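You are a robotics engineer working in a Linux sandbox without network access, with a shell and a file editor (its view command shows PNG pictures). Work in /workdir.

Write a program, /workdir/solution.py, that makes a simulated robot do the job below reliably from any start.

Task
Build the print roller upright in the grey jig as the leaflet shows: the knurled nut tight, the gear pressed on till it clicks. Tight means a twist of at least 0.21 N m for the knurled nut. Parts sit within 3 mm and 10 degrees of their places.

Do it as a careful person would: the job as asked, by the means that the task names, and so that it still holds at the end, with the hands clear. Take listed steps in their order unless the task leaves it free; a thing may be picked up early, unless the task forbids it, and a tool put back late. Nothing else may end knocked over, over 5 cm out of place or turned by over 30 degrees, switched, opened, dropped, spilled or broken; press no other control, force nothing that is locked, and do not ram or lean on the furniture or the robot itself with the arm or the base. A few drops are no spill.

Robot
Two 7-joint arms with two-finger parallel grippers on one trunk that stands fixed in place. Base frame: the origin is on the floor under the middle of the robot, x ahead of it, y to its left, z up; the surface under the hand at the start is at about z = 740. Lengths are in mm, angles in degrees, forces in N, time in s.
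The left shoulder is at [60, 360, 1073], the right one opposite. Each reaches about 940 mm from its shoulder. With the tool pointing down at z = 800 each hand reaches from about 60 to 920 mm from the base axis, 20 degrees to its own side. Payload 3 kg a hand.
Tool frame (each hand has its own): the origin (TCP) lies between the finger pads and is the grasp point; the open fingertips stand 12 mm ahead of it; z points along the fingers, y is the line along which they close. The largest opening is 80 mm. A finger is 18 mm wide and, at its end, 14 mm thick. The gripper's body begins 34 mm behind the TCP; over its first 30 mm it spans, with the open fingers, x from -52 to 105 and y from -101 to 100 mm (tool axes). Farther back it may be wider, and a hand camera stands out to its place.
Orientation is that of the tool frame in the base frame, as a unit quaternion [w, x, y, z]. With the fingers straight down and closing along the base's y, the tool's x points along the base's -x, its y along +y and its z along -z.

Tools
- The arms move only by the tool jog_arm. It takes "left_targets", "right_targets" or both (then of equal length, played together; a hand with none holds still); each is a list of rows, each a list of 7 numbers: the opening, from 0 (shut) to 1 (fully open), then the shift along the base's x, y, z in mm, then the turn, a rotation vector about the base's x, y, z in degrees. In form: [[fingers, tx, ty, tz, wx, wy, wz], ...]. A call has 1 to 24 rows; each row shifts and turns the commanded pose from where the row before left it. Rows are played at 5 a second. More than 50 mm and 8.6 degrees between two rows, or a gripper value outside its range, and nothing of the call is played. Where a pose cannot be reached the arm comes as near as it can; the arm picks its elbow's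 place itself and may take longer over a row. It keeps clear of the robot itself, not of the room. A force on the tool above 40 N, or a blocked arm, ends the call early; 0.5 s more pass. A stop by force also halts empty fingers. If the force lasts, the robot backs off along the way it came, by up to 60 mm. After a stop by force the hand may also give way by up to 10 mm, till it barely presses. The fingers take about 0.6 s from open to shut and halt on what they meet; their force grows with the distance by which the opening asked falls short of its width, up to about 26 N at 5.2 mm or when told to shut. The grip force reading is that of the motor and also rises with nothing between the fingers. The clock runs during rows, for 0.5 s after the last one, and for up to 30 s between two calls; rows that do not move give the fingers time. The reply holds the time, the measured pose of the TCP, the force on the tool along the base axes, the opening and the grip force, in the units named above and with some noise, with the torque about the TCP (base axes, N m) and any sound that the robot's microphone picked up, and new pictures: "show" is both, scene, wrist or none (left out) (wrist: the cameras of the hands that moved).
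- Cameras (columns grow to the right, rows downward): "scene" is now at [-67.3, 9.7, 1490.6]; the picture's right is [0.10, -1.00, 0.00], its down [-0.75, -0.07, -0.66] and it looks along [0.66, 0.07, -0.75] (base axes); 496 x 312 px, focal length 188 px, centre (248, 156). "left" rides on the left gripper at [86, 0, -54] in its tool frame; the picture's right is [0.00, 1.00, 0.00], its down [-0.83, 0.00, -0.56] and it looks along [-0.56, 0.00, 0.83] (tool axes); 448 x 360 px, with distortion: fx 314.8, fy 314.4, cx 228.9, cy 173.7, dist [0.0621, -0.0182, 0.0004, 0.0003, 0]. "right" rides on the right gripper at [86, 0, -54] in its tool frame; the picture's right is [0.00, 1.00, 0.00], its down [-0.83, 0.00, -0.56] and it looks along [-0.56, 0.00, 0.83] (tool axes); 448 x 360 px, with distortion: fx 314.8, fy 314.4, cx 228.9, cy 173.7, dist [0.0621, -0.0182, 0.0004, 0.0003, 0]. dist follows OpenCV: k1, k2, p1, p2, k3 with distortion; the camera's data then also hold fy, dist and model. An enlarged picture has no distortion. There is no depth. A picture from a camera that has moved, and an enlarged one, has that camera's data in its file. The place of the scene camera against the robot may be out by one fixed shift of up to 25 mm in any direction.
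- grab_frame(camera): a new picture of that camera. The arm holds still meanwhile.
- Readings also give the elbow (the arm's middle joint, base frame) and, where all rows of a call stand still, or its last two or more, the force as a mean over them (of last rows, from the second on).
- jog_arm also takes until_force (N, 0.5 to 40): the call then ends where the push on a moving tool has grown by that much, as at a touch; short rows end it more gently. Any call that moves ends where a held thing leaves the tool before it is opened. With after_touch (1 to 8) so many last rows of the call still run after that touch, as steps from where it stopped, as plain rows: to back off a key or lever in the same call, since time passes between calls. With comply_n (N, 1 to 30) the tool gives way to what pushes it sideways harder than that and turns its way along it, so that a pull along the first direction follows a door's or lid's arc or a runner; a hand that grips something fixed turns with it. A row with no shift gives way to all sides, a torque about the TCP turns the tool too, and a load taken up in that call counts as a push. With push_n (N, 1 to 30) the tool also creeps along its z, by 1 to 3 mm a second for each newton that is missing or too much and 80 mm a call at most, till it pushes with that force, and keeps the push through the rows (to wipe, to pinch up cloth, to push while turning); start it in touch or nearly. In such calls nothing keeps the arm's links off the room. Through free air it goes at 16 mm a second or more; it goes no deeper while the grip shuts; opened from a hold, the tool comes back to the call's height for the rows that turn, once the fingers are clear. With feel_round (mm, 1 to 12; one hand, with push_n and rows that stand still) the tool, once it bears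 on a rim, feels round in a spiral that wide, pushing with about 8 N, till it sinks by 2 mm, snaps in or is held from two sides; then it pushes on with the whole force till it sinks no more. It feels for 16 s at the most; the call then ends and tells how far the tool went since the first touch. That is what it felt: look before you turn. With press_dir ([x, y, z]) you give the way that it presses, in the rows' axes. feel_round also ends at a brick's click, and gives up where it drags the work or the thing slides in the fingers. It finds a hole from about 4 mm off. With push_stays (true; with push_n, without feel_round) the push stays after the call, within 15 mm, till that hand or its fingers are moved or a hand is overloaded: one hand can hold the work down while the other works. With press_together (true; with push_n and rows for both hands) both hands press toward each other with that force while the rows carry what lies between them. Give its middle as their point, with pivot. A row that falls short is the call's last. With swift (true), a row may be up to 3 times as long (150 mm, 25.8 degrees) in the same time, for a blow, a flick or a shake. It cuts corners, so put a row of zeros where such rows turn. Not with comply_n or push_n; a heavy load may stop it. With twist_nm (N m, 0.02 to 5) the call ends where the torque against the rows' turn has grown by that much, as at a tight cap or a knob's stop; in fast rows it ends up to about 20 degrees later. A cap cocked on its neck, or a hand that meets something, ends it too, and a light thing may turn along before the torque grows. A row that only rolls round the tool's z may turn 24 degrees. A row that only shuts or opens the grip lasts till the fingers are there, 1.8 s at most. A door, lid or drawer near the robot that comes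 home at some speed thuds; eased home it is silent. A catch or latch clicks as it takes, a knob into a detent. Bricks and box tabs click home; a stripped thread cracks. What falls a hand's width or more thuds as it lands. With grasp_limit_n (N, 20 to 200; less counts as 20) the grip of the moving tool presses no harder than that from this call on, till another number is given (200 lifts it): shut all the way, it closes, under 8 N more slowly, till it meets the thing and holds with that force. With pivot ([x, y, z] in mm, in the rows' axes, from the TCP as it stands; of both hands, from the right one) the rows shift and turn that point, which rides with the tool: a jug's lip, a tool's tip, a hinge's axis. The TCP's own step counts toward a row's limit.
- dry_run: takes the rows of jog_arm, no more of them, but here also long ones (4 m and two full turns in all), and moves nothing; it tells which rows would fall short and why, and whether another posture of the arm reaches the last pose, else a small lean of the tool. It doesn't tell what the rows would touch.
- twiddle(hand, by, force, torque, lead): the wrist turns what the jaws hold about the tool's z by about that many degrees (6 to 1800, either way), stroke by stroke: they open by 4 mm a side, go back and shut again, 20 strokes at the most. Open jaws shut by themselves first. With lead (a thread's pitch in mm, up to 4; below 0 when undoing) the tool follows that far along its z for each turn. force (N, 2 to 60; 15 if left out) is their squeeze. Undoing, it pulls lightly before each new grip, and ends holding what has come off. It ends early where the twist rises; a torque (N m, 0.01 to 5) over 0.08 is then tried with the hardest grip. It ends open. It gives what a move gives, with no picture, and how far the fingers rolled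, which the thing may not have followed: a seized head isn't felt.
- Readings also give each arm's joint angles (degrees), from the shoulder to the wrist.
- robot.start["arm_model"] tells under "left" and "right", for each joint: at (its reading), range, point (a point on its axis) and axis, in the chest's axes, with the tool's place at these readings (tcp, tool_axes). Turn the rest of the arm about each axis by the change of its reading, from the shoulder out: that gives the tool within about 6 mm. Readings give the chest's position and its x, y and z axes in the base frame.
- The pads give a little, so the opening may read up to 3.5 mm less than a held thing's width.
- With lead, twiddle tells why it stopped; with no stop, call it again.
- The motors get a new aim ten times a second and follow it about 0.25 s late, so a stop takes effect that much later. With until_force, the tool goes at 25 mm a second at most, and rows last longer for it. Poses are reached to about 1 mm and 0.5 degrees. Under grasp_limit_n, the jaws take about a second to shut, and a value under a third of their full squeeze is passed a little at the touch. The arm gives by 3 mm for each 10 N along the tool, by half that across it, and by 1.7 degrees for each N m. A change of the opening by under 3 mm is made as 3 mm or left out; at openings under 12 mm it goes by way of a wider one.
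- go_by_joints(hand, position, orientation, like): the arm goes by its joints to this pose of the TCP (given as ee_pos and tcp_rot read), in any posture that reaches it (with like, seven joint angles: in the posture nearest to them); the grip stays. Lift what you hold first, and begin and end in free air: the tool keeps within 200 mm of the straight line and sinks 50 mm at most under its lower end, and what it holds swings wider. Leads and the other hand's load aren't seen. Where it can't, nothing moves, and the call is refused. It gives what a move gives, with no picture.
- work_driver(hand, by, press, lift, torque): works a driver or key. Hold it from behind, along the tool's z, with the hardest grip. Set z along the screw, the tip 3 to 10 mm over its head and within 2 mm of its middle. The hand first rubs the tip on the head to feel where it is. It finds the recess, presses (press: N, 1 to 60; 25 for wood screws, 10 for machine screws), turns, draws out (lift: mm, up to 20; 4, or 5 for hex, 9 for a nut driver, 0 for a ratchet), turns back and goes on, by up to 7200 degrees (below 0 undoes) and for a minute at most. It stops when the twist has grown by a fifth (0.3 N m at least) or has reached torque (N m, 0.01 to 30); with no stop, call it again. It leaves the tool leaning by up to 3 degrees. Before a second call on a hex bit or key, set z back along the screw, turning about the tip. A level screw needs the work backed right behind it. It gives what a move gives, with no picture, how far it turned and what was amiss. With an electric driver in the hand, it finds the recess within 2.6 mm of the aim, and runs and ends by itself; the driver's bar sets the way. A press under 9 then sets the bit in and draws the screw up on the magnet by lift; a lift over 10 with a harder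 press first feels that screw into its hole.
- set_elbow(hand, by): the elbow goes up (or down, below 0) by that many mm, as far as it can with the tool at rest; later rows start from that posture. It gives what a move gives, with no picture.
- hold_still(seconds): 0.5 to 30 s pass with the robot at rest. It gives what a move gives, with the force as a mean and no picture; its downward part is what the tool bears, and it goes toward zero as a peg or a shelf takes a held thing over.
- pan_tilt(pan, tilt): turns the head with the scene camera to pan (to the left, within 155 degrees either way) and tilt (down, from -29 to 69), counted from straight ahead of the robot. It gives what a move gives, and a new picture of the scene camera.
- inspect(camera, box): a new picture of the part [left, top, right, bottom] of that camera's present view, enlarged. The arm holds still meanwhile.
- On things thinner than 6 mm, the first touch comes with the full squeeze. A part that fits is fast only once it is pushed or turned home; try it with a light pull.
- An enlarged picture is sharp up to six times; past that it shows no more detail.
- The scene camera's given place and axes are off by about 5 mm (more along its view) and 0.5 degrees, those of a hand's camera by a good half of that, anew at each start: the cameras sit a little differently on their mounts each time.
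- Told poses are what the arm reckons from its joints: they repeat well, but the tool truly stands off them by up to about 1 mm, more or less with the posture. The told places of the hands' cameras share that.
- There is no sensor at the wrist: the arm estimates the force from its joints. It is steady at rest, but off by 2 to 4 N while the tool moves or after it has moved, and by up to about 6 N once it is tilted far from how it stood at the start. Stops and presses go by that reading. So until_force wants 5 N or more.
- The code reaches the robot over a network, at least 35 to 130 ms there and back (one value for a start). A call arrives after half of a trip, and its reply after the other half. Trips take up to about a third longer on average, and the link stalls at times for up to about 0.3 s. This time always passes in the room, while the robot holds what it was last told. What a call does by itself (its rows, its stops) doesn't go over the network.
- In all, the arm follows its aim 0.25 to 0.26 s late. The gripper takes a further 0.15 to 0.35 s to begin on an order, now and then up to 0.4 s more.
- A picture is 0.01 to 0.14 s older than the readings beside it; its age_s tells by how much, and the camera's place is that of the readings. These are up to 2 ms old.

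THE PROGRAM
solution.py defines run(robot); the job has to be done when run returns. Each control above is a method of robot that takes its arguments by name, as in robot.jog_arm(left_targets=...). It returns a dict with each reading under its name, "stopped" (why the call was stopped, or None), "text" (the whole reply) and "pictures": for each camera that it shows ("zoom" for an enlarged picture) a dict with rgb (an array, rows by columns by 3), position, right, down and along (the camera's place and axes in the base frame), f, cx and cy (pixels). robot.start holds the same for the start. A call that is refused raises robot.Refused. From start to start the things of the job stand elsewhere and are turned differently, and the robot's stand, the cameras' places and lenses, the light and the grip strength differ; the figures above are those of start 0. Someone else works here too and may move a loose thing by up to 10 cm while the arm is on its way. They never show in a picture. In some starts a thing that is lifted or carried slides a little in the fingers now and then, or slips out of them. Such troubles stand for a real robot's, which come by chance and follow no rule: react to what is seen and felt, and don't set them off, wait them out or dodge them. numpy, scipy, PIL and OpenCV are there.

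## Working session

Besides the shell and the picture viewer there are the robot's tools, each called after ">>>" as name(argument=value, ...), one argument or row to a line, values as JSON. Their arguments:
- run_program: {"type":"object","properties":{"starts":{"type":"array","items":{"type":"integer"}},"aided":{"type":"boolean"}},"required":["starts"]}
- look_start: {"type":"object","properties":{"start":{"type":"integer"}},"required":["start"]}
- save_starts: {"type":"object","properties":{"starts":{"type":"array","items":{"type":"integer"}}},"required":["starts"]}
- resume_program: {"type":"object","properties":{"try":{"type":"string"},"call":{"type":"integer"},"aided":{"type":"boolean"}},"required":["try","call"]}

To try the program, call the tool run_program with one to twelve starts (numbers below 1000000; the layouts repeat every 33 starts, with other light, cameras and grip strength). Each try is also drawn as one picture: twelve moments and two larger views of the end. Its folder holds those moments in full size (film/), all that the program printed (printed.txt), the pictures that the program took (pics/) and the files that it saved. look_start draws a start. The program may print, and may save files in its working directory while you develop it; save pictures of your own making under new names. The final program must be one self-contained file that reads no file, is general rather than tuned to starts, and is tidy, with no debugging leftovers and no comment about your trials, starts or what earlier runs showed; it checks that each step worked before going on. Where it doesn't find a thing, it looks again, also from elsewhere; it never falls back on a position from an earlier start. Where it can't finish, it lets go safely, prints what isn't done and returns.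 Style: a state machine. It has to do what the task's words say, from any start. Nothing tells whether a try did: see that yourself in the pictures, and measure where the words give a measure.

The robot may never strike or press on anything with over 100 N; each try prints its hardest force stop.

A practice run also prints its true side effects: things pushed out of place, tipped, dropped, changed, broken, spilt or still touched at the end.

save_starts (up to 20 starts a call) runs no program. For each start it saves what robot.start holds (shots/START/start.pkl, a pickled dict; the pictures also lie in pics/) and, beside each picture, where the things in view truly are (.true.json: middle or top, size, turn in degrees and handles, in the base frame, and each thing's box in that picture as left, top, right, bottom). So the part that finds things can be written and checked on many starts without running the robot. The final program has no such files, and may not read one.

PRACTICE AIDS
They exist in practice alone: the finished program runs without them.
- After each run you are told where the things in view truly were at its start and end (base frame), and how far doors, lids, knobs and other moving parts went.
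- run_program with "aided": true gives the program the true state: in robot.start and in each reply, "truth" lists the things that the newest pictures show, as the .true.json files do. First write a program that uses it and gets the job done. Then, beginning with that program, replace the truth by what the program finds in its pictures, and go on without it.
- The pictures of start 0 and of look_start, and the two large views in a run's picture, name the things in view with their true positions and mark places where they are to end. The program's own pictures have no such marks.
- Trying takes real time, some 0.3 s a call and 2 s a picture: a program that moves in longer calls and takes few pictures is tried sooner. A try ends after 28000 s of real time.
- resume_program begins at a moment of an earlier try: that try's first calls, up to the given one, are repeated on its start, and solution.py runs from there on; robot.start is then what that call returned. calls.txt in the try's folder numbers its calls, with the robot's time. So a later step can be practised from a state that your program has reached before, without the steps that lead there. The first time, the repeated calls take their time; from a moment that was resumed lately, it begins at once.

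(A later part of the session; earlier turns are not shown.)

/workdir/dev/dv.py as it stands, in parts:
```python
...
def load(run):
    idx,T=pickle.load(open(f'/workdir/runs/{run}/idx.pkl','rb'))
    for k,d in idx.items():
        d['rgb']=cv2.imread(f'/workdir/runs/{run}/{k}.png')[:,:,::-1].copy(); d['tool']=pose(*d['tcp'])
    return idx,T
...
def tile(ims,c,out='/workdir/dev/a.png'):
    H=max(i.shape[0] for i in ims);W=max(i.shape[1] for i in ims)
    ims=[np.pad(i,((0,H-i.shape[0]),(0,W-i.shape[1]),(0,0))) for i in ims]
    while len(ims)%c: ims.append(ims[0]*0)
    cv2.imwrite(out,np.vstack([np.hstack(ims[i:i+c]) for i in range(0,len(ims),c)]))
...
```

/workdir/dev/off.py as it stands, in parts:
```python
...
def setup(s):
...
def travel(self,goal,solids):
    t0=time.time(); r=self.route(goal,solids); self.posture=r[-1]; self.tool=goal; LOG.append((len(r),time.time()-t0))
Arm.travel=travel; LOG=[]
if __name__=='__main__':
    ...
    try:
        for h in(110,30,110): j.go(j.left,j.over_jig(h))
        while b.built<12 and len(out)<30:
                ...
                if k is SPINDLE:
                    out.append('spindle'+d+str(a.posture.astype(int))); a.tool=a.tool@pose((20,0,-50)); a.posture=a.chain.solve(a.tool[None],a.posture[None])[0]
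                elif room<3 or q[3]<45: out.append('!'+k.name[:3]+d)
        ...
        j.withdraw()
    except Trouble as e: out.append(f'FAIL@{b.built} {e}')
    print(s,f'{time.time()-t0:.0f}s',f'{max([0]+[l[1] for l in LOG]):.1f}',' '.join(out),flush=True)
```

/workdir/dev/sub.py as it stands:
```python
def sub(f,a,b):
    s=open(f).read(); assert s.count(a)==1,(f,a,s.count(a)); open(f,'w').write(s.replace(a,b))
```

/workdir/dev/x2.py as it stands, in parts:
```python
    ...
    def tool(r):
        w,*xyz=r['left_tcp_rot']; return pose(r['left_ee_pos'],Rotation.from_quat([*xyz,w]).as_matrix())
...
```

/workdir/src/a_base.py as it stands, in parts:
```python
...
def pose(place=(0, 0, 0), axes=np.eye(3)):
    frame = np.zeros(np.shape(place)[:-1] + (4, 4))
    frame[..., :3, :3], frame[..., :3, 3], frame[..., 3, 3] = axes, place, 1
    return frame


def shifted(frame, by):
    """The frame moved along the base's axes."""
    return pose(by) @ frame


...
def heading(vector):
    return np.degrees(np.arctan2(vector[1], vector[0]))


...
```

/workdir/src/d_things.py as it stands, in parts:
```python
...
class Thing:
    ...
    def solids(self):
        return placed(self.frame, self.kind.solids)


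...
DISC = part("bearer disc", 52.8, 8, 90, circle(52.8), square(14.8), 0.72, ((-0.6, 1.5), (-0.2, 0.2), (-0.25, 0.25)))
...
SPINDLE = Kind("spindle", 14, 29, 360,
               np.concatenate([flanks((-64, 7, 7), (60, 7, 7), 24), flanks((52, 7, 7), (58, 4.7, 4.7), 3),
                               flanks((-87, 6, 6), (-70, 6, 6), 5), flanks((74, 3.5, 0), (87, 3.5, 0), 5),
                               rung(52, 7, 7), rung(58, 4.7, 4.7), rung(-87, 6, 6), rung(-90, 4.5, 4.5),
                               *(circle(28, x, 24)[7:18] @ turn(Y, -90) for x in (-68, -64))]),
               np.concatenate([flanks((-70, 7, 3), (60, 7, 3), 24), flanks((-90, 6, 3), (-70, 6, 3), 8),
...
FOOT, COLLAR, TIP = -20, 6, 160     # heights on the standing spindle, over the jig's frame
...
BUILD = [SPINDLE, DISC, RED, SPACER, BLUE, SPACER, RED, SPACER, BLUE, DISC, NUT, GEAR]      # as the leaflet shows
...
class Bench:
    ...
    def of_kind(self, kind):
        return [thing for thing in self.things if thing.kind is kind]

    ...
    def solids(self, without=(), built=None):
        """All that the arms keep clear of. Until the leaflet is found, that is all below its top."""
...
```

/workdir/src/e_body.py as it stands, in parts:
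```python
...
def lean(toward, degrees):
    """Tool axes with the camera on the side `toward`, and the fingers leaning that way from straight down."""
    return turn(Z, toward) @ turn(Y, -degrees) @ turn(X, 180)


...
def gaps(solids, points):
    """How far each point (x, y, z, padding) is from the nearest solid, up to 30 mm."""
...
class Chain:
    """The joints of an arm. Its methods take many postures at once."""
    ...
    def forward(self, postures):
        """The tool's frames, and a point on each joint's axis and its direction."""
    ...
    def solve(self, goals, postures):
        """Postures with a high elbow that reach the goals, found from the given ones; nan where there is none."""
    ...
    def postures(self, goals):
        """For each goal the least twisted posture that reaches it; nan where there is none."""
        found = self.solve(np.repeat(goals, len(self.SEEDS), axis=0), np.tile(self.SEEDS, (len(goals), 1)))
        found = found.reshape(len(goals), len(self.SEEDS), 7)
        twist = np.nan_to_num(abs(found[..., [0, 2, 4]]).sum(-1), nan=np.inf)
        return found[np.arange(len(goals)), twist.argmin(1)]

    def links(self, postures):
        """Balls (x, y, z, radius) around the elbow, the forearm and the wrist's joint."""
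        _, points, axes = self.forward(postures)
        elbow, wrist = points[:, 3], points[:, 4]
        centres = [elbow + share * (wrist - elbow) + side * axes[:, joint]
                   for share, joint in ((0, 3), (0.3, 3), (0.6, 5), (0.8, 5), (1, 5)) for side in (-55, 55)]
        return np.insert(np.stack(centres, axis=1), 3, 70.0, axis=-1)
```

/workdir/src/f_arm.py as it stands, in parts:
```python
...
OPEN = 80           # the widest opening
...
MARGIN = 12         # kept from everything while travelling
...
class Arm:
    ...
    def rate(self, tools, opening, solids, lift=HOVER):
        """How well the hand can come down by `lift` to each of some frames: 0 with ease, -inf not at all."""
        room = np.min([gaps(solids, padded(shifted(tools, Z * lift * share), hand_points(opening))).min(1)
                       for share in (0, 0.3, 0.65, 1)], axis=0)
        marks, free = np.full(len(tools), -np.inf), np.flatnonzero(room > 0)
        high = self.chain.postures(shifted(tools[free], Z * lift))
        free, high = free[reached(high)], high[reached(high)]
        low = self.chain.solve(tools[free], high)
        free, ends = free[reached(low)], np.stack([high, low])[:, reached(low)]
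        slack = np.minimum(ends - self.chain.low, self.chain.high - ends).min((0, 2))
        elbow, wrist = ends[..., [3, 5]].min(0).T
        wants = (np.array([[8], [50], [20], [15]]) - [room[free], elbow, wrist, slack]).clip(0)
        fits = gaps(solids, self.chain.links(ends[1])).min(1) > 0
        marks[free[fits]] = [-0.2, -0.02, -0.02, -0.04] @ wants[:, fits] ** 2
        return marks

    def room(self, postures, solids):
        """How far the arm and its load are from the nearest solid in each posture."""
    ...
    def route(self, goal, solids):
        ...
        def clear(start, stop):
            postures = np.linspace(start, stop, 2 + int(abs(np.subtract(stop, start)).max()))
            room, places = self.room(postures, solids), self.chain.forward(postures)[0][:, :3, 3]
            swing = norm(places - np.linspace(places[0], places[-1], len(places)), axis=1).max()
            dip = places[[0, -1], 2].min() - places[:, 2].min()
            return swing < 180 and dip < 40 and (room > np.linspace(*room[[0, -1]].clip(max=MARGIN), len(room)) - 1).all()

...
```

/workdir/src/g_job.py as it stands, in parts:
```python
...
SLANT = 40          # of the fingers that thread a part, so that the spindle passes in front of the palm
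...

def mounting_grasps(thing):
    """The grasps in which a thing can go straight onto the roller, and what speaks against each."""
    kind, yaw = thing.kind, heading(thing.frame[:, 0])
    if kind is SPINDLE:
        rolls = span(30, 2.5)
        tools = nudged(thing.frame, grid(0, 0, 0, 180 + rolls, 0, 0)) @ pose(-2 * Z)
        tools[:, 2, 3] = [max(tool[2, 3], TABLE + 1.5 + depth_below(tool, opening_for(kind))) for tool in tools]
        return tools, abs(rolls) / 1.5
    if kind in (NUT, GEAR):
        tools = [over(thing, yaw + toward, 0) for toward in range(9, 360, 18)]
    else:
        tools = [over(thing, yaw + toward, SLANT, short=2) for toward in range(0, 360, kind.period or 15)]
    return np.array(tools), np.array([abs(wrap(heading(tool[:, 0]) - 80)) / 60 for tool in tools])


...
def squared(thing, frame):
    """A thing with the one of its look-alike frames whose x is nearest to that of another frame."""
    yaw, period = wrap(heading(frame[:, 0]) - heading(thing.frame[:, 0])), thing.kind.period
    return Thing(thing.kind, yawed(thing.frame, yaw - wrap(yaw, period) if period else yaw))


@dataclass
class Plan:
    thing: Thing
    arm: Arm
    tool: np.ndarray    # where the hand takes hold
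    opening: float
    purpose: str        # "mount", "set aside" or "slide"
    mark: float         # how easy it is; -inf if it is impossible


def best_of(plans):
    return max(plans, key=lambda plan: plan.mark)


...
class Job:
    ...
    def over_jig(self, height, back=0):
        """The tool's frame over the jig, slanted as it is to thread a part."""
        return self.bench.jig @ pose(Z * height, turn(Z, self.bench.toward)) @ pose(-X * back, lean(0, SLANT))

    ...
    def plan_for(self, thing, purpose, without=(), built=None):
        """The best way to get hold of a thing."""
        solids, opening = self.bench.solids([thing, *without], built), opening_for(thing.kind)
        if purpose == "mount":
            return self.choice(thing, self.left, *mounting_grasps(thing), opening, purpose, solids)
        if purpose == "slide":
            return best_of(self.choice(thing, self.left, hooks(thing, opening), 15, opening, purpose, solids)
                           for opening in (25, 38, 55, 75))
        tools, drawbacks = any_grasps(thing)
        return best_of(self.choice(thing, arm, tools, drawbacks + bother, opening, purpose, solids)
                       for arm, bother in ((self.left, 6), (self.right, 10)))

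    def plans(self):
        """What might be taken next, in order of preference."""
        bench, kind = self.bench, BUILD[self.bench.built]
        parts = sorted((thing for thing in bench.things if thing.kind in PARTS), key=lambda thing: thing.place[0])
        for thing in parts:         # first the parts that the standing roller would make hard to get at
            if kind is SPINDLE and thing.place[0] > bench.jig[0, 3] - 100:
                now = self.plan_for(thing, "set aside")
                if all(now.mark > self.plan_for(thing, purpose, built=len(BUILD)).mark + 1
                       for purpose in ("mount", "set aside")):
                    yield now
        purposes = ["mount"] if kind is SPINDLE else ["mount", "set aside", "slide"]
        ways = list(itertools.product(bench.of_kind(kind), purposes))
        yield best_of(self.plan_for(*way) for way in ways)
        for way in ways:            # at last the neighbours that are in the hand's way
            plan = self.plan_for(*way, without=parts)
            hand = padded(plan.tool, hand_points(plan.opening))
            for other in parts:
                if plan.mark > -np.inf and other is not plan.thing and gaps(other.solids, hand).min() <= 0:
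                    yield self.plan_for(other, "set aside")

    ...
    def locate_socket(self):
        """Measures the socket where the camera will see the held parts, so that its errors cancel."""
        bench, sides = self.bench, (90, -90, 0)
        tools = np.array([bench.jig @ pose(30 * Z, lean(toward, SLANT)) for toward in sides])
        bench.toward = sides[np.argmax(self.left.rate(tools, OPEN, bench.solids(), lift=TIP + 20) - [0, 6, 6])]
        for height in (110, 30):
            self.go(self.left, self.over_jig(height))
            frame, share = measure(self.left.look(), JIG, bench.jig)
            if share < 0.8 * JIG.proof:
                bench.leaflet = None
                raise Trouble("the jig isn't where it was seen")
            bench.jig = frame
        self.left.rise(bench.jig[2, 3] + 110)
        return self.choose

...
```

```bash
cd /workdir/dev && cat > t4.py <<'EOF'
from off import *
for s in (8,0,31,12,19,24,4):
    j=setup(s); b=j.bench; a=j.left
    print(s, b.jig[:3,3], a.chain.points[0], a.chain.low, a.chain.high)
    for toward in (90,0,-90):
        b.toward=toward
        th=b.of_kind(DISC)[0]; tools,_=mounting_grasps(th); f=inv(tools[1])@squared(th,tools[1]).frame
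        out=[]
        for h in (25,20,6,-50,-95):
            seat=b.seat(1); free=930+8-seat[2,3]
            g=shifted(seat,Z*(free+h))@inv(f)
            out.append(a.chain.postures(g[None])[0])
        print('  ',toward,np.array(out).round().tolist())
EOF
OMP_NUM_THREADS=1 python t4.py
```

```text
8 [765. 135. 770.] [  60.17  359.99 1073.  ] [-160.  -95. -160.   10. -160.  -29. -205.] [160.  95. 160. 170. 160. 175. 115.]
   90 [[28.0, 60.0, -1.0, 42.0, -34.0, 97.0, -61.0], [28.0, 60.0, -1.0, 43.0, -34.0, 97.0, -61.0], [28.0, 61.0, -1.0, 44.0, -34.0, 95.0, -60.0], [28.0, 64.0, -1.0, 46.0, -34.0, 91.0, -57.0], [28.0, 68.0, -2.0, 45.0, -33.0, 88.0, -56.0]]
   0 [[13.0, 29.0, 3.0, 104.0, -55.0, 13.0, -115.0], [13.0, 29.0, 2.0, 104.0, -56.0, 13.0, -114.0], [14.0, 31.0, 1.0, 104.0, -58.0, 12.0, -111.0], [14.0, 37.0, -0.0, 101.0, -70.0, 9.0, -99.0], [16.0, 43.0, -3.0, 97.0, -79.0, 7.0, -89.0]]
   -90 [[5.0, 38.0, 6.0, 84.0, 43.0, 59.0, 77.0], [5.0, 38.0, 6.0, 84.0, 43.0, 58.0, 77.0], [5.0, 39.0, 6.0, 84.0, 43.0, 57.0, 76.0], [5.0, 44.0, 7.0, 84.0, 45.0, 54.0, 72.0], [5.0, 48.0, 7.0, 83.0, 46.0, 51.0, 69.0]]
0 [765. 135. 770.] [  60.07  359.79 1073.  ] [-160.  -95. -160.   10. -160.  -29. -205.] [160.  95. 160. 170. 160. 175. 115.]
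   90 [[28.0, 60.0, -1.0, 42.0, -34.0, 97.0, -61.0], [28.0, 60.0, -1.0, 43.0, -34.0, 97.0, -61.0], [28.0, 61.0, -1.0, 44.0, -34.0, 95.0, -60.0], [28.0, 64.0, -1.0, 46.0, -34.0, 91.0, -57.0], [28.0, 68.0, -2.0, 45.0, -33.0, 88.0, -56.0]]
   0 [[13.0, 29.0, 3.0, 104.0, -55.0, 13.0, -115.0], [13.0, 29.0, 2.0, 104.0, -56.0, 13.0, -114.0], [14.0, 31.0, 1.0, 104.0, -58.0, 12.0, -111.0], [14.0, 37.0, -0.0, 101.0, -70.0, 9.0, -99.0], [16.0, 43.0, -3.0, 97.0, -79.0, 7.0, -89.0]]
   -90 [[5.0, 38.0, 6.0, 84.0, 43.0, 59.0, 77.0], [5.0, 38.0, 6.0, 84.0, 43.0, 58.0, 76.0], [5.0, 39.0, 6.0, 84.0, 43.0, 57.0, 76.0], [5.0, 44.0, 7.0, 84.0, 45.0, 54.0, 72.0], [5.0, 48.0, 7.0, 83.0, 46.0, 51.0, 69.0]]
31 [765. 135. 770.] [  60.27  359.99 1073.  ] [-160.  -95. -160.   10. -160.  -29. -205.] [160.  95. 160. 170. 160. 175. 115.]
   90 [[28.0, 60.0, -1.0, 42.0, -34.0, 97.0, -61.0], [28.0, 60.0, -1.0, 43.0, -34.0, 97.0, -61.0], [28.0, 61.0, -1.0, 44.0, -34.0, 95.0, -60.0], [28.0, 64.0, -1.0, 46.0, -34.0, 91.0, -57.0], [28.0, 68.0, -2.0, 45.0, -33.0, 88.0, -56.0]]
   0 [[13.0, 29.0, 3.0, 105.0, -55.0, 13.0, -115.0], [13.0, 29.0, 2.0, 104.0, -56.0, 13.0, -114.0], [14.0, 31.0, 1.0, 104.0, -58.0, 12.0, -111.0], [14.0, 37.0, -0.0, 101.0, -70.0, 9.0, -99.0], [16.0, 43.0, -3.0, 97.0, -79.0, 7.0, -89.0]]
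   -90 [[5.0, 38.0, 6.0, 84.0, 43.0, 59.0, 77.0], [5.0, 38.0, 6.0, 84.0, 43.0, 58.0, 76.0], [5.0, 39.0, 6.0, 85.0, 43.0, 57.0, 76.0], [5.0, 44.0, 7.0, 84.0, 45.0, 54.0, 72.0], [5.0, 48.0, 7.0, 83.0, 46.0, 51.0, 69.0]]
12 [765. 135. 770.] [  60.17  360.09 1073.  ] [-160.  -95. -160.   10. -160.  -29. -205.] [160.  95. 160. 170. 160. 175. 115.]
   90 [[28.0, 60.0, -1.0, 42.0, -34.0, 97.0, -61.0], [28.0, 60.0, -1.0, 43.0, -34.0, 97.0, -61.0], [28.0, 61.0, -1.0, 44.0, -34.0, 95.0, -60.0], [28.0, 64.0, -1.0, 46.0, -34.0, 91.0, -57.0], [28.0, 68.0, -2.0, 45.0, -33.0, 88.0, -56.0]]
   0 [[13.0, 29.0, 3.0, 104.0, -55.0, 13.0, -115.0], [13.0, 29.0, 2.0, 104.0, -56.0, 13.0, -114.0], [14.0, 31.0, 1.0, 104.0, -58.0, 12.0, -111.0], [14.0, 37.0, -0.0, 101.0, -70.0, 9.0, -99.0], [16.0, 43.0, -3.0, 97.0, -79.0, 7.0, -89.0]]
   -90 [[5.0, 38.0, 6.0, 84.0, 43.0, 59.0, 77.0], [5.0, 38.0, 6.0, 84.0, 43.0, 58.0, 76.0], [5.0, 39.0, 6.0, 84.0, 43.0, 57.0, 76.0], [5.0, 44.0, 7.0, 84.0, 45.0, 54.0, 72.0], [5.0, 48.0, 7.0, 83.0, 46.0, 51.0, 69.0]]
19 [815. 285. 770.] [  59.9  359.8 1072.8] [-160.  -95. -160.   10. -160.  -29. -205.] [160.  95. 160. 170. 160. 175. 115.]
   90 [[17.0, 55.0, -3.0, 52.0, -36.0, 86.0, -68.0], [17.0, 56.0, -3.0, 52.0, -36.0, 86.0, -68.0], [17.0, 56.0, -3.0, 53.0, -36.0, 84.0, -67.0], [16.0, 60.0, -3.0, 54.0, -36.0, 80.0, -64.0], [16.0, 64.0, -4.0, 53.0, -36.0, 78.0, -63.0]]
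   0 [[8.0, 31.0, -5.0, 105.0, -16.0, 4.0, -159.0], [8.0, 32.0, -5.0, 105.0, -16.0, 3.0, -159.0], [9.0, 34.0, -5.0, 105.0, -17.0, 2.0, -158.0], [11.0, 40.0, -8.0, 104.0, -16.0, -4.0, -157.0], [12.0, 46.0, -10.0, 102.0, -15.0, -7.0, -156.0]]
   -90 [[-2.0, 47.0, -2.0, 66.0, 43.0, 74.0, 71.0], [-2.0, 48.0, -1.0, 67.0, 43.0, 74.0, 71.0], [-2.0, 48.0, -1.0, 67.0, 43.0, 73.0, 70.0], [-2.0, 53.0, -1.0, 67.0, 44.0, 69.0, 67.0], [-3.0, 57.0, -0.0, 66.0, 44.0, 67.0, 65.0]]
24 [765. 285. 770.] [  60.   359.9 1073. ] [-160.  -95. -160.   10. -160.  -29. -205.] [160.  95. 160. 170. 160. 175. 115.]
   90 [[16.0, 42.0, -1.0, 75.0, -39.0, 79.0, -61.0], [16.0, 42.0, -1.0, 75.0, -39.0, 79.0, -61.0], [16.0, 43.0, -1.0, 75.0, -39.0, 78.0, -60.0], [16.0, 47.0, -1.0, 76.0, -39.0, 74.0, -58.0], [16.0, 51.0, -2.0, 75.0, -39.0, 71.0, -55.0]]
   0 [[13.0, 25.0, -9.0, 117.0, -20.0, -1.0, -154.0], [13.0, 25.0, -10.0, 117.0, -20.0, -2.0, -154.0], [14.0, 27.0, -11.0, 117.0, -20.0, -3.0, -154.0], [17.0, 34.0, -14.0, 116.0, -19.0, -9.0, -153.0], [18.0, 41.0, -15.0, 114.0, -15.0, -14.0, -155.0]]
   -90 [[-2.0, 36.0, -2.0, 85.0, 45.0, 69.0, 66.0], [-2.0, 37.0, -2.0, 85.0, 45.0, 69.0, 66.0], [-2.0, 38.0, -2.0, 85.0, 45.0, 68.0, 65.0], [-2.0, 42.0, -1.0, 85.0, 47.0, 64.0, 62.0], [-2.0, 47.0, -1.0, 84.0, 48.0, 61.0, 59.0]]
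4 [715. 185. 770.] [  60.   360.  1072.9] [-160.  -95. -160.   10. -160.  -29. -205.] [160.  95. 160. 170. 160. 175. 115.]
   90 [[24.0, 39.0, 2.0, 78.0, -37.0, 84.0, -54.0], [24.0, 40.0, 2.0, 78.0, -37.0, 84.0, -54.0], [24.0, 41.0, 1.0, 78.0, -37.0, 82.0, -53.0], [24.0, 45.0, 1.0, 79.0, -37.0, 78.0, -50.0], [24.0, 49.0, -0.0, 79.0, -37.0, 75.0, -48.0]]
   0 [[10.0, 20.0, 0.0, 117.0, -65.0, 7.0, -107.0], [11.0, 21.0, -0.0, 117.0, -67.0, 7.0, -106.0], [12.0, 23.0, -2.0, 116.0, -71.0, 6.0, -101.0], [14.0, 30.0, -6.0, 111.0, -89.0, 4.0, -82.0], [44.0, 41.0, -33.0, 120.0, -21.0, -15.0, -133.0]]
   -90 [[1.0, 28.0, 6.0, 99.0, 45.0, 57.0, 70.0], [1.0, 28.0, 6.0, 99.0, 45.0, 57.0, 69.0], [1.0, 29.0, 7.0, 100.0, 46.0, 56.0, 68.0], [1.0, 35.0, 7.0, 100.0, 48.0, 52.0, 64.0], [1.0, 39.0, 7.0, 99.0, 50.0, 49.0, 61.0]]
```

```bash
cd /workdir/dev && sed -i "s/    t0=time.time(); r=self.route(goal,solids); self.posture/    G[:]=[self,goal,solids]; t0=time.time(); r=self.route(goal,solids); self.posture/; s/^Arm.travel=travel; LOG=\[\]/Arm.travel=travel; LOG=[]; G=[]/; s/out.append(f'FAIL@{b.built} {e}')/out.append(f'FAIL@{b.built} {e} {G[0].tool[:3,3]} {G[0].posture} -> {G[1][:3,3]} {G[1][:3,0]} {G[1][:3,2]}'); pickle.dump((G[0].posture,G[0].tool,G[1],G[2]),open(f'\/tmp\/fail{s}.pkl','wb'))/" off.py && (OMP_NUM_THREADS=1 python off.py 8 15 & OMP_NUM_THREADS=1 python off.py 23 26; wait)
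```

```text
8 6s 0.2 0:l-whi[885  71][az10 l45 r-0 gap9 j4=44 m-9] spindle[az0 l0 r15 gap5 j4=82 m-11][  38   42  -17  107 -149   57   -4] FAIL@1 the left hand can't reach its goal [713. 135. 905.] [  45.26   35.23  -20.77  118.53 -147.88   60.02   -4.09] -> [765. 115. 965.] [0.   0.77 0.64] [ 0.    0.64 -0.77]
15 7s 0.2 0:l-red[855  72][az0 l28 r-0 gap11 j4=55 m-7] spindle[az0 l0 r20 gap3 j4=80 m-19][  38   42  -17  107 -149   57   -4] FAIL@1 the left hand can't reach its goal [713. 135. 905.] [  45.25   35.24  -20.77  118.49 -147.9    59.99   -4.09] -> [765. 115. 965.] [0.   0.77 0.64] [ 0.    0.64 -0.77]
23 14s 0.6 0:l-whi[827 262][az110 l0 r-0 gap12 j4=57 m-6] spindle[az0 l0 r22 gap1 j4=97 m-25][  40   35  -19  121 -153   63    0] 1:l-bea[639 239][az10 l0 r-0 gap12 j4=116 m-6] FAIL@1 the left hand finds no clear way [ 350.  -105.   823.5] [  55.69   23.97    2.19  127.46   -1.86   28.6  -105.66] -> [ 349.48 -106.93  826.48] [0.2  0.74 0.64] [ 0.17  0.62 -0.77]
26 7s 0.2 0:l-red[816  29][az-40 l15 r-0 gap12 j4=51 m-6] spindle[az0 l0 r13 gap7 j4=83 m-9][  38   42  -17  107 -149   57   -4] FAIL@1 the left hand can't reach its goal [713. 135. 905.] [  45.22   35.26  -20.75  118.47 -147.89   60.     -4.1 ] -> [765. 115. 965.] [0.   0.77 0.64] [ 0.    0.64 -0.77]
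```

```bash
cd /workdir/dev && cat > t4.py <<'EOF'
from off import *
j=setup(23); a=j.left
q=np.zeros((17,7)); q[:,3]=np.arange(0,170,10)
_,p,_=a.chain.forward(q); print(np.c_[q[:,3],norm(p[:,5]-p[:,1],axis=1)].T); print(norm(a.chain.forward(q)[0][0,:3,3]-p[0,5]))
a.posture,a.tool,goal,solids=pickle.load(open('/tmp/fail23.pkl','rb'))
end=a.chain.postures(goal[None])[0]; print(a.posture,end, a.tool)
print(a.room(np.linspace(a.posture,end,12),solids))
print(a.chain.forward(np.linspace(a.posture,end,12))[0][:,:3,3])
print(a.chain.solve(goal[None],a.posture[None]))
print(a.chain.solve(np.tile(goal,(5,1,1)),Chain.SEEDS))
EOF
OMP_NUM_THREADS=1 python t4.py
```

```text
[[  0.    10.    20.    30.    40.    50.    60.    70.    80.    90.   100.   110.   120.   130.   140.   150.   160.  ]
 [699.94 711.69 718.06 719.02 714.55 704.69 689.52 669.15 643.75 613.51 578.68 539.54 496.39 449.62 399.61 346.83 291.85]]
224.95461868620515
[  55.69   23.97    2.19  127.46   -1.86   28.6  -105.66] [ 56.45  39.02  11.    99.74 -30.81  78.35 -21.51] [[   0.97    0.26    0.    350.  ]
 [   0.26   -0.97   -0.   -105.  ]
 [   0.      0.     -1.    823.5 ]
 [   0.      0.      0.      1.  ]]
[-1.28 -0.85 -0.04  1.09  2.51  4.06  5.54  6.96  8.3   9.58 10.8  11.94]
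[[ 350.   -105.    823.5 ]
 [ 344.11 -108.39  819.13]
 [ 339.38 -110.66  815.57]
 [ 335.86 -111.99  812.86]
 [ 333.6  -112.55  811.05]
 [ 332.59 -112.49  810.19]
 [ 332.82 -111.98  810.3 ]
 [ 334.21 -111.15  811.43]
 [ 336.68 -110.13  813.59]
 [ 340.14 -109.04  816.82]
 [ 344.46 -107.95  821.11]
 [ 349.48 -106.93  826.48]]
[[ 74.4   38.7   -9.57 100.66 -19.1   74.13 -29.03]]
[[ 56.41  39.02  11.05  99.74 -30.84  78.36 -21.49]
 [ 56.45  39.02  11.    99.74 -30.81  78.35 -21.51]
 [ 55.08  39.22  12.61  99.65 -31.71  78.76 -20.95]
 [ 54.53  39.3   13.25  99.62 -32.07  78.93 -20.73]
 [ 54.2   39.36  13.63  99.6  -32.28  79.03 -20.6 ]]
```

```bash
cd /workdir/dev && cat > t4.py <<'EOF'
from off import *
seen=set()
for s in range(33):
    j=setup(s); b=j.bench; a=j.left
    key=tuple(b.jig[:2,3].round())
    sides=(90,-90,0)
    tools = np.array([b.jig @ pose(30 * Z, lean(toward, SLANT)) for toward in sides])
    print(s,key,(b.leaflet-b.jig)[:2,3],a.rate(tools, OPEN, b.solids(), lift=TIP + 20), a.room(a.chain.postures(tools),b.solids()))
    if key in seen: continue
    seen.add(key)
    G={'nut+':b.seat(10)@pose(Z*(TIP+12+20-141),lean(0,0)),'nut':b.seat(10)@pose(Z*2,lean(0,0)),'up':b.seat(10)@pose(Z*(TIP+45-141),lean(0,0))}
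    for t in sides:
        b.toward=t; G[t]=j.over_jig(TIP+35,20); G[t+1]=j.over_jig(TIP+28); G[t+2]=j.over_jig(30)
    q=a.chain.postures(np.array(list(G.values())))
    for k,x in zip(G,q): print('     ',k,x.round())
print(a.chain.points,a.chain.axes)
EOF
OMP_NUM_THREADS=1 python t4.py
```

```text
0 (np.float64(765.0), np.float64(135.0)) [-36.34 183.01] [-1.43  0.   -5.31] [23.01 23.01 23.01]
      nut+ [ 19.  41.  -1.  74.   1.  65. -73.]
      nut [ 19.  44.  -1.  76.   1.  60. -73.]
      up [ 18.  40.  -1.  73.   1.  66. -73.]
      90 [ 35.  71. -23.  27. -15. 101. -67.]
      91 [ 28.  60.  -1.  44. -34.  95. -60.]
      92 [ 28.  74.  -3.  41. -32.  86. -55.]
      -90 [ 4. 38.  6. 85. 43. 59. 75.]
      -89 [ 5. 39.  6. 84. 43. 58. 76.]
      -88 [ 6. 54.  7. 81. 47. 49. 66.]
      0 [  14.   27.    2.  108.  -60.   12. -110.]
      1 [  13.   31.    2.  104.  -57.   12. -113.]
      2 [  39.   54.  -28.  101.  -27.   -9. -123.]
1 (np.float64(715.0), np.float64(185.0)) [ 23.63 187.23] [ 0.    0.   -3.65] [23.01 23.01 23.01]
      nut+ [ 16.  29.  -1.  95.   1.  57. -75.]
      nut [ 11.  32.   4.  96.  -3.  51. -73.]
      up [ 16.  28.  -1.  94.   1.  58. -75.]
      90 [ 25.  41.   2.  75. -36.  85. -53.]
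      91 [ 24.  40.   2.  79. -37.  83. -53.]
      92 [ 24.  54.  -1.  77. -38.  71. -46.]
      -90 [ -0.  28.   6. 100.  45.  58.  68.]
      -89 [  1.  29.   7. 100.  46.  56.  69.]
      -88 [ 2. 45.  7. 96. 51. 46. 58.]
      0 [  11.   19.   -1.  119.  -71.    7. -101.]
      1 [  11.   22.   -1.  116.  -69.    6. -103.]
      2 [  42.   48.  -29.  117.  -10.  -18. -141.]
2 (np.float64(715.0), np.float64(135.0)) [-115.66  191.01] [ 0.    0.   -2.62] [23.01 23.01 23.01]
      nut+ [ 19.  31.  -1.  91.   0.  58. -71.]
      nut [ 20.  35.  -1.  92.   1.  53. -71.]
      up [ 19.  30.  -0.  90.   0.  60. -71.]
      90 [ 29.  47.   2.  65. -35.  91. -53.]
      91 [ 27.  45.   2.  70. -36.  88. -52.]
      92 [ 28.  59.  -0.  69. -35.  77. -46.]
      -90 [ 3. 29.  7. 99. 46. 55. 71.]
      -89 [ 5. 30.  8. 98. 46. 53. 72.]
      -88 [ 6. 47.  8. 95. 52. 44. 61.]
      0 [ 14.  21.   1. 117. -69.  11. -99.]
      1 [  15.   24.    1.  113.  -67.   11. -102.]
      2 [  49.   51.  -34.  113.  -19.  -15. -126.]
3 (np.float64(715.0), np.float64(135.0)) [ 52.34 191.01] [ 0.    0.   -2.62] [23.01 23.01 23.01]
4 (np.float64(715.0), np.float64(185.0)) [-49.34 177.01] [ 0.    0.   -3.66] [23.01 23.01 23.01]
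5 (np.float64(765.0), np.float64(135.0)) [ -9.32 179.06] [-1.54  0.   -5.29] [23.01 23.01 23.01]
6 (np.float64(715.0), np.float64(185.0)) [ 40.68 195.06] [ 0.    0.   -3.65] [23.01 23.01 23.01]
7 (np.float64(715.0), np.float64(135.0)) [-21.32 189.06] [ 0.    0.   -2.62] [23.01 23.01 23.01]
8 (np.float64(765.0), np.float64(135.0)) [ 55.32 195.06] [-1.44  0.   -5.28] [23.01 23.01 23.01]
9 (np.float64(715.0), np.float64(185.0)) [ 62.66 183.01] [ 0.    0.   -3.63] [23.01 23.01 23.01]
10 (np.float64(715.0), np.float64(185.0)) [ 33.34 193.01] [ 0.    0.   -3.63] [23.01 23.01 23.01]
11 (np.float64(765.0), np.float64(235.0)) [ 66.66 197.01] [  0.     0.   -26.78] [23.01 23.01 23.01]
      nut+ [  7.  36.   4.  83.  -2.  61. -79.]
      nut [  8.  39.   3.  85.  -2.  56. -79.]
      up [  7.  35.   4.  82.  -2.  63. -79.]
      90 [ 21.  48.  -0.  65. -37.  85. -60.]
      91 [ 20.  46.  -0.  69. -37.  83. -60.]
      92 [ 20.  60.  -2.  67. -38.  72. -53.]
      -90 [ 1. 36. -1. 86. 45. 67. 68.]
      -89 [ 2. 37. -1. 86. 46. 65. 68.]
      -88 [ 2. 52.  1. 83. 50. 56. 59.]
      0 [   6.   24.   -1.  114.  -58.    4. -118.]
      1 [   6.   28.   -0.  110.  -54.    4. -122.]
      2 [  27.   50.  -21.  109.  -13.  -16. -147.]
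12 (np.float64(765.0), np.float64(135.0)) [ -2. 180.] [-1.45  0.   -5.29] [23.01 23.01 23.01]
13 (np.float64(765.0), np.float64(135.0)) [ 13. 202.] [-1.49  0.   -5.29] [23.01 23.01 23.01]
14 (np.float64(765.0), np.float64(185.0)) [  0. 199.] [ 0.    0.   -7.86] [23.01 23.01 23.01]
      nut+ [ 11.  38.   4.  79.  -3.  63. -75.]
      nut [ 11.  41.   4.  81.  -3.  58. -75.]
      up [ 11.  37.   4.  79.  -3.  64. -75.]
      90 [ 25.  54.  -0.  54. -35.  91. -60.]
      91 [ 24.  51.  -0.  60. -36.  88. -59.]
      92 [ 24.  65.  -2.  58. -36.  78. -53.]
      -90 [ 0. 37.  5. 86. 43. 62. 72.]
      -89 [ 2. 37.  6. 86. 43. 60. 73.]
      -88 [ 2. 53.  7. 82. 47. 51. 63.]
      0 [  10.   25.    0.  111.  -60.    8. -113.]
      1 [   9.   29.    1.  107.  -57.    8. -116.]
      2 [  35.   52.  -25.  105.  -18.  -13. -136.]
15 (np.float64(765.0), np.float64(135.0)) [ -2. 180.] [-1.53  0.   -5.32] [23.01 23.01 23.01]
16 (np.float64(715.0), np.float64(235.0)) [-33.34 190.01] [ 0.    0.   -5.33] [23.01 23.01 23.01]
      nut+ [  7.  27.   4.  98.  -2.  56. -78.]
      nut [  7.  31.   4.  99.  -3.  50. -78.]
      up [  7.  26.   5.  97.  -2.  57. -78.]
      90 [ 21.  37.   1.  83. -38.  81. -54.]
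      91 [ 20.  36.   1.  86. -38.  78. -54.]
      92 [ 21.  51.  -1.  84. -40.  67. -47.]
      -90 [ 1. 28. -1. 99. 47. 63. 64.]
      -89 [  2.  28.  -0. 100.  48.  61.  65.]
      -88 [ 2. 45.  1. 97. 54. 51. 53.]
      0 [   8.   18.   -3.  122.  -72.    2. -104.]
      1 [   8.   21.   -4.  118.  -69.    2. -107.]
      2 [  32.   46.  -22.  120.   -6.  -21. -153.]
17 (np.float64(715.0), np.float64(135.0)) [ 12.34 196.01] [ 0.    0.   -2.62] [23.01 23.01 23.01]
18 (np.float64(715.0), np.float64(185.0)) [-48. 192.] [ 0.    0.   -3.65] [23.01 23.01 23.01]
19 (np.float64(815.0), np.float64(285.0)) [ -2. 180.] [ -0.01   0.   -18.75] [23.01 23.01 23.01]
      nut+ [  4.  46.   3.  66.  -2.  68. -83.]
      nut [  4.  48.   2.  69.  -2.  63. -83.]
      up [  4.  45.   3.  65.  -2.  70. -83.]
      90 [ 18.  58.  -3.  48. -36.  88. -68.]
      91 [ 16.  56.  -3.  53. -36.  85. -67.]
      92 [ 14.  70.   1.  49. -41.  77. -60.]
      -90 [-4. 48. -2. 66. 43. 75. 70.]
      -89 [-2. 48. -1. 67. 43. 73. 71.]
      -88 [-3. 63.  0. 64. 45. 64. 63.]
      0 [  10.   30.   -6.  110.  -18.    1. -157.]
      1 [   9.   33.   -5.  105.  -16.    3. -159.]
      2 [  13.   53.  -11.   98.  -13.  -11. -156.]
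20 (np.float64(715.0), np.float64(235.0)) [  0. 199.] [ 0.    0.   -5.32] [23.01 23.01 23.01]
21 (np.float64(715.0), np.float64(235.0)) [  0. 199.] [ 0.    0.   -5.34] [23.01 23.01 23.01]
22 (np.float64(715.0), np.float64(135.0)) [ 70.32 180.06] [ 0.    0.   -2.63] [23.01 23.01 23.01]
23 (np.float64(715.0), np.float64(185.0)) [ 63.32 175.06] [ 0.    0.   -3.65] [23.01 23.01 23.01]
24 (np.float64(765.0), np.float64(285.0)) [ 24.68 177.06] [  0.     0.   -28.67] [23.01 23.01 23.01]
      nut+ [  4.  34.   3.  85.  -2.  60. -83.]
      nut [  4.  38.   3.  87.  -2.  55. -83.]
      up [  4.  34.   3.  85.  -2.  62. -83.]
      90 [ 18.  43.  -0.  73. -38.  80. -61.]
      91 [ 16.  42.  -1.  75. -39.  78. -61.]
      92 [ 17.  57.  -3.  73. -40.  68. -54.]
      -90 [-3. 37. -2. 84. 45. 70. 65.]
      -89 [-1. 37. -2. 85. 45. 68. 66.]
      -88 [-2. 52.  0. 82. 49. 58. 57.]
      0 [  15.   23.  -13.  121.  -22.   -3. -152.]
      1 [  13.   27.  -10.  116.  -20.   -3. -154.]
      2 [  18.   48.  -14.  110.  -10.  -17. -158.]
25 (np.float64(715.0), np.float64(135.0)) [ 80.34 172.01] [ 0.    0.   -2.63] [23.01 23.01 23.01]
26 (np.float64(765.0), np.float64(135.0)) [  0. 199.] [-1.55  0.   -5.3 ] [23.01 23.01 23.01]
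27 (np.float64(715.0), np.float64(185.0)) [  0. 199.] [ 0.    0.   -3.65] [23.01 23.01 23.01]
28 (np.float64(715.0), np.float64(185.0)) [101.97 180.13] [ 0.    0.   -3.64] [23.01 23.01 23.01]
29 (np.float64(765.0), np.float64(235.0)) [-10.34 193.01] [  0.     0.   -26.75] [23.01 23.01 23.01]
30 (np.float64(765.0), np.float64(185.0)) [ -2. 180.] [ 0.    0.   -7.83] [23.01 23.01 23.01]
31 (np.float64(765.0), np.float64(135.0)) [ -5.68 175.06] [-1.39  0.   -5.28] [23.01 23.01 23.01]
32 (np.float64(715.0), np.float64(185.0)) [-34. 201.] [ 0.    0.   -3.64] [23.01 23.01 23.01]
[[  60.   360.1 1072.9]
 [  60.   360.1 1072.9]
 [-147.4  324.7 1308.7]
 [ -86.6  334.6 1363.6]
 [ 291.6  398.1 1278.9]
 [ 291.6  398.1 1278.9]
 [ 378.4  412.7 1171.9]] [[ 0.    0.   -1.  ]
 [-0.17  0.99  0.  ]
 [ 0.66  0.11 -0.75]
 [-0.16  0.99  0.  ]
 [-0.9  -0.15  0.42]
 [-0.17  0.99  0.  ]
 [ 0.   -0.    1.  ]]
```

```bash
cd /workdir && cat > /tmp/e.py <<'EOF'
import sys; sys.path.insert(0,'dev')
from sub import sub
g='src/g_job.py'; f='src/f_arm.py'
sub(g,'''def mounting_grasps(thing):
    """The grasps in which a thing can go straight onto the roller, and what speaks against each."""''','''def mounting_grasps(thing, side):
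    """The grasps in which a thing can go straight onto the roller from a side, and what speaks against each."""''')
sub(g,'heading(tool[:, 0]) - 80)','heading(tool[:, 0]) - side)')
sub(g,'*mounting_grasps(thing), opening','*mounting_grasps(thing, self.bench.toward), opening')
sub(g,'''        tools = np.array([bench.jig @ pose(30 * Z, lean(toward, SLANT)) for toward in sides])
        bench.toward = sides[np.argmax(self.left.rate(tools, OPEN, bench.solids(), lift=TIP + 20) - [0, 6, 6])]
''','''        tools = np.array([bench.jig @ pose(45 * Z, lean(toward, SLANT)) @ pose(-30 * Z) for toward in sides])
        bench.toward = sides[np.argmax(self.left.rate(tools, OPEN, bench.solids(), lift=130) - [0, 0.3, 3])]
''')
sub(g,'''                now = self.plan_for(thing, "set aside")
                if all(now.mark > self.plan_for(thing, purpose, built=len(BUILD)).mark + 1
                       for purpose in ("mount", "set aside")):
                    yield now
        purposes = ["mount"] if kind is SPINDLE else ["mount", "set aside", "slide"]
        ways = list(itertools.product(bench.of_kind(kind), purposes))
''','''                now = best_of(self.plan_for(thing, purpose) for purpose in PURPOSES[1:])
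                if all(now.mark > self.plan_for(thing, purpose, built=len(BUILD)).mark + 1 for purpose in PURPOSES[:2]):
                    yield now
        ways = list(itertools.product(bench.of_kind(kind), ["mount"] if kind is SPINDLE else PURPOSES))
''')
sub(g,'''@dataclass
class Plan:''','''PURPOSES = "mount", "set aside", "slide"


@dataclass
class Plan:''')
sub(g,'''    purpose: str        # "mount", "set aside" or "slide"
''','''    purpose: str
''')
sub(f,'''        fits = gaps(solids, self.chain.links(ends[1])).min(1) > 0
''','''        fits = np.min([gaps(solids, self.chain.links(end)).min(1) for end in ends], axis=0) > MARGIN / 2
''')
sub(f,'len(room)) - 1).all()','len(room)) - 2).all()')
sub('dev/off.py','''        for h in(110,30,110)''','''        sides=(90,-90,0); tools = np.array([b.jig @ pose(45 * Z, lean(toward, SLANT)) @ pose(-30 * Z) for toward in sides])
        b.toward = sides[np.argmax(j.left.rate(tools, OPEN, b.solids(), lift=130) - [0, 0.3, 3])]; out.append(f'side{b.toward}')
        for h in(110,30,110)''')
sub('dev/off.py',"out.append('spindle'+d+str(a.posture.astype(int)))","out.append(f'spindle m{p.mark:.0f}')")
EOF
python /tmp/e.py && cd dev && (OMP_NUM_THREADS=1 python off.py 19 8 23 0 5 12 13 > o0.txt & OMP_NUM_THREADS=1 python off.py 6 26 29 15 31 2 25 > o1.txt; wait); cat o0.txt o1.txt
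```

```text
19 44s 2.6 side90 0:l-blu[923 196][az0 l40 r-0 gap12 j4=45 m-9] 0:SLIDE whi[940. 371.] o75 az-20 m-18 j4=41 [-20 -60   0] 0:l-whi[920 311][az-20 l28 r-0 gap11 j4=43 m-8] spindle m-19 6:l-red[761 356][az90 l0 r-0 gap9 j4=87 m-6] 8:l-blu[707 271][az40 l0 r-0 gap12 j4=101 m-6]
8 42s 0.8 side-90 0:l-whi[885  71][az10 l45 r-0 gap9 j4=44 m-9] spindle m-11 10:l-knu[669 270][az40 l45 r-0 gap7 j4=114 m-9]
23 48s 0.6 side90 0:l-whi[827 262][az110 l0 r-0 gap12 j4=57 m-6] spindle m-25 1:l-bea[639 239][az10 l0 r-0 gap12 j4=116 m-6] 9:l-bea[484 415][az50 l28 r-0 gap12 j4=142 m-7]
0 51s 3.4 side-90 0:l-whi[871 250][az-50 l15 r-0 gap1 j4=45 m-27] 0:l-blu[878 150][az10 l28 r-0 gap12 j4=54 m-7] spindle m-16 6:l-red[658 202][az0 l0 r-0 gap12 j4=109 m-6]
5 71s 0.9 side-90 0:l-whi[811  36][az0 l15 r-0 gap9 j4=55 m-6] 0:l-blu[882  50][az0 l40 r-0 gap12 j4=41 m-10] 0:l-red[885 171][az-20 l28 r-0 gap12 j4=57 m-7] spindle m-19 9:l-bea[726  48][az110 l0 r-0 gap12 j4=75 m-6]
12 54s 1.0 side-90 0:l-blu[822  28][az-20 l15 r-0 gap12 j4=48 m-6] 0:l-red[861 194][az-30 l15 r-0 gap9 j4=55 m-6] spindle m-19
13 47s 0.9 side-90 0:l-red[843  59][az0 l28 r-0 gap12 j4=59 m-7] 0:l-whi[907 155][az10 l40 r-0 gap7 j4=46 m-8] spindle m-7 6:r-red[852 -73][az0 l28 r-0 gap12 j4=57 m-11]
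6 46s 0.3 side90 0:l-blu[825 109][az0 l15 r-0 gap11 j4=63 m-6] 0:l-whi[834 188][az0 l15 r-0 gap12 j4=70 m-6] 0:SLIDE red[943. 306.] o55 az40 m-28 j4=46 [-100  -15    0] 0:l-red[843 291][az140 l0 r-0 gap9 j4=48 m-6] spindle m-9
26 29s 0.8 side-90 0:l-red[816  29][az-40 l15 r-0 gap12 j4=51 m-6] spindle m-9 FAIL@7 no plan white spacer [array([935., 276., 749.])] [765. 155. 965.] [ 3.7  37.64  6.11 84.82 42.86 59.24 75.17] -> [765. 155. 965.] [ 0.   -0.77  0.64] [ 0.   -0.64 -0.77]
29 42s 0.6 side90 0:l-blu[738 311][az80 l0 r-0 gap12 j4=93 m-6] 0:l-whi[857 365][az-60 l0 r-0 gap1 j4=32 m-30] 0:l-red[877 139][az0 l28 r-0 gap12 j4=56 m-7] spindle m-11
15 44s 0.9 side-90 0:l-red[855  72][az0 l28 r-0 gap11 j4=55 m-7] spindle m-19 8:l-blu[633 197][az0 l0 r-0 gap12 j4=115 m-6]
31 50s 1.4 side-90 0:l-knu[725  68][az60 l0 r-0 gap9 j4=79 m-6] 0:l-whi[844 195][az50 l15 r-0 gap7 j4=53 m-6] spindle m-25 6:r-red[859 -64][az0 l28 r-0 gap12 j4=51 m-11] 8:l-blu[628 154][az30 l0 r-0 gap10 j4=113 m-6]
2 67s 1.2 side90 0:l-blu[805  66][az0 l15 r-0 gap12 j4=65 m-6] 0:SLIDE whi[884. 281.] o25 az-40 m-17 j4=63 [  0 -60   0] spindle m-14 6:r-red[ 822 -105][az0 l15 r-0 gap12 j4=64 m-10] 10:l-knu[290 156][az110 l28 r-0 gap12 j4=152 m-7] 11:l-gea[363 232][az110 l28 r-0 gap12 j4=150 m-7]
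25 52s 0.4 side90 0:l-whi[692 211][az80 l0 r-0 gap12 j4=102 m-6] 0:l-blu[808  64][az0 l15 r-0 gap12 j4=63 m-6] 0:l-blu[819 168][az140 l0 r-0 gap11 j4=51 m-6] spindle m-25 6:l-red[774 -27][az20 l15 r-0 gap12 j4=51 m-6]
```

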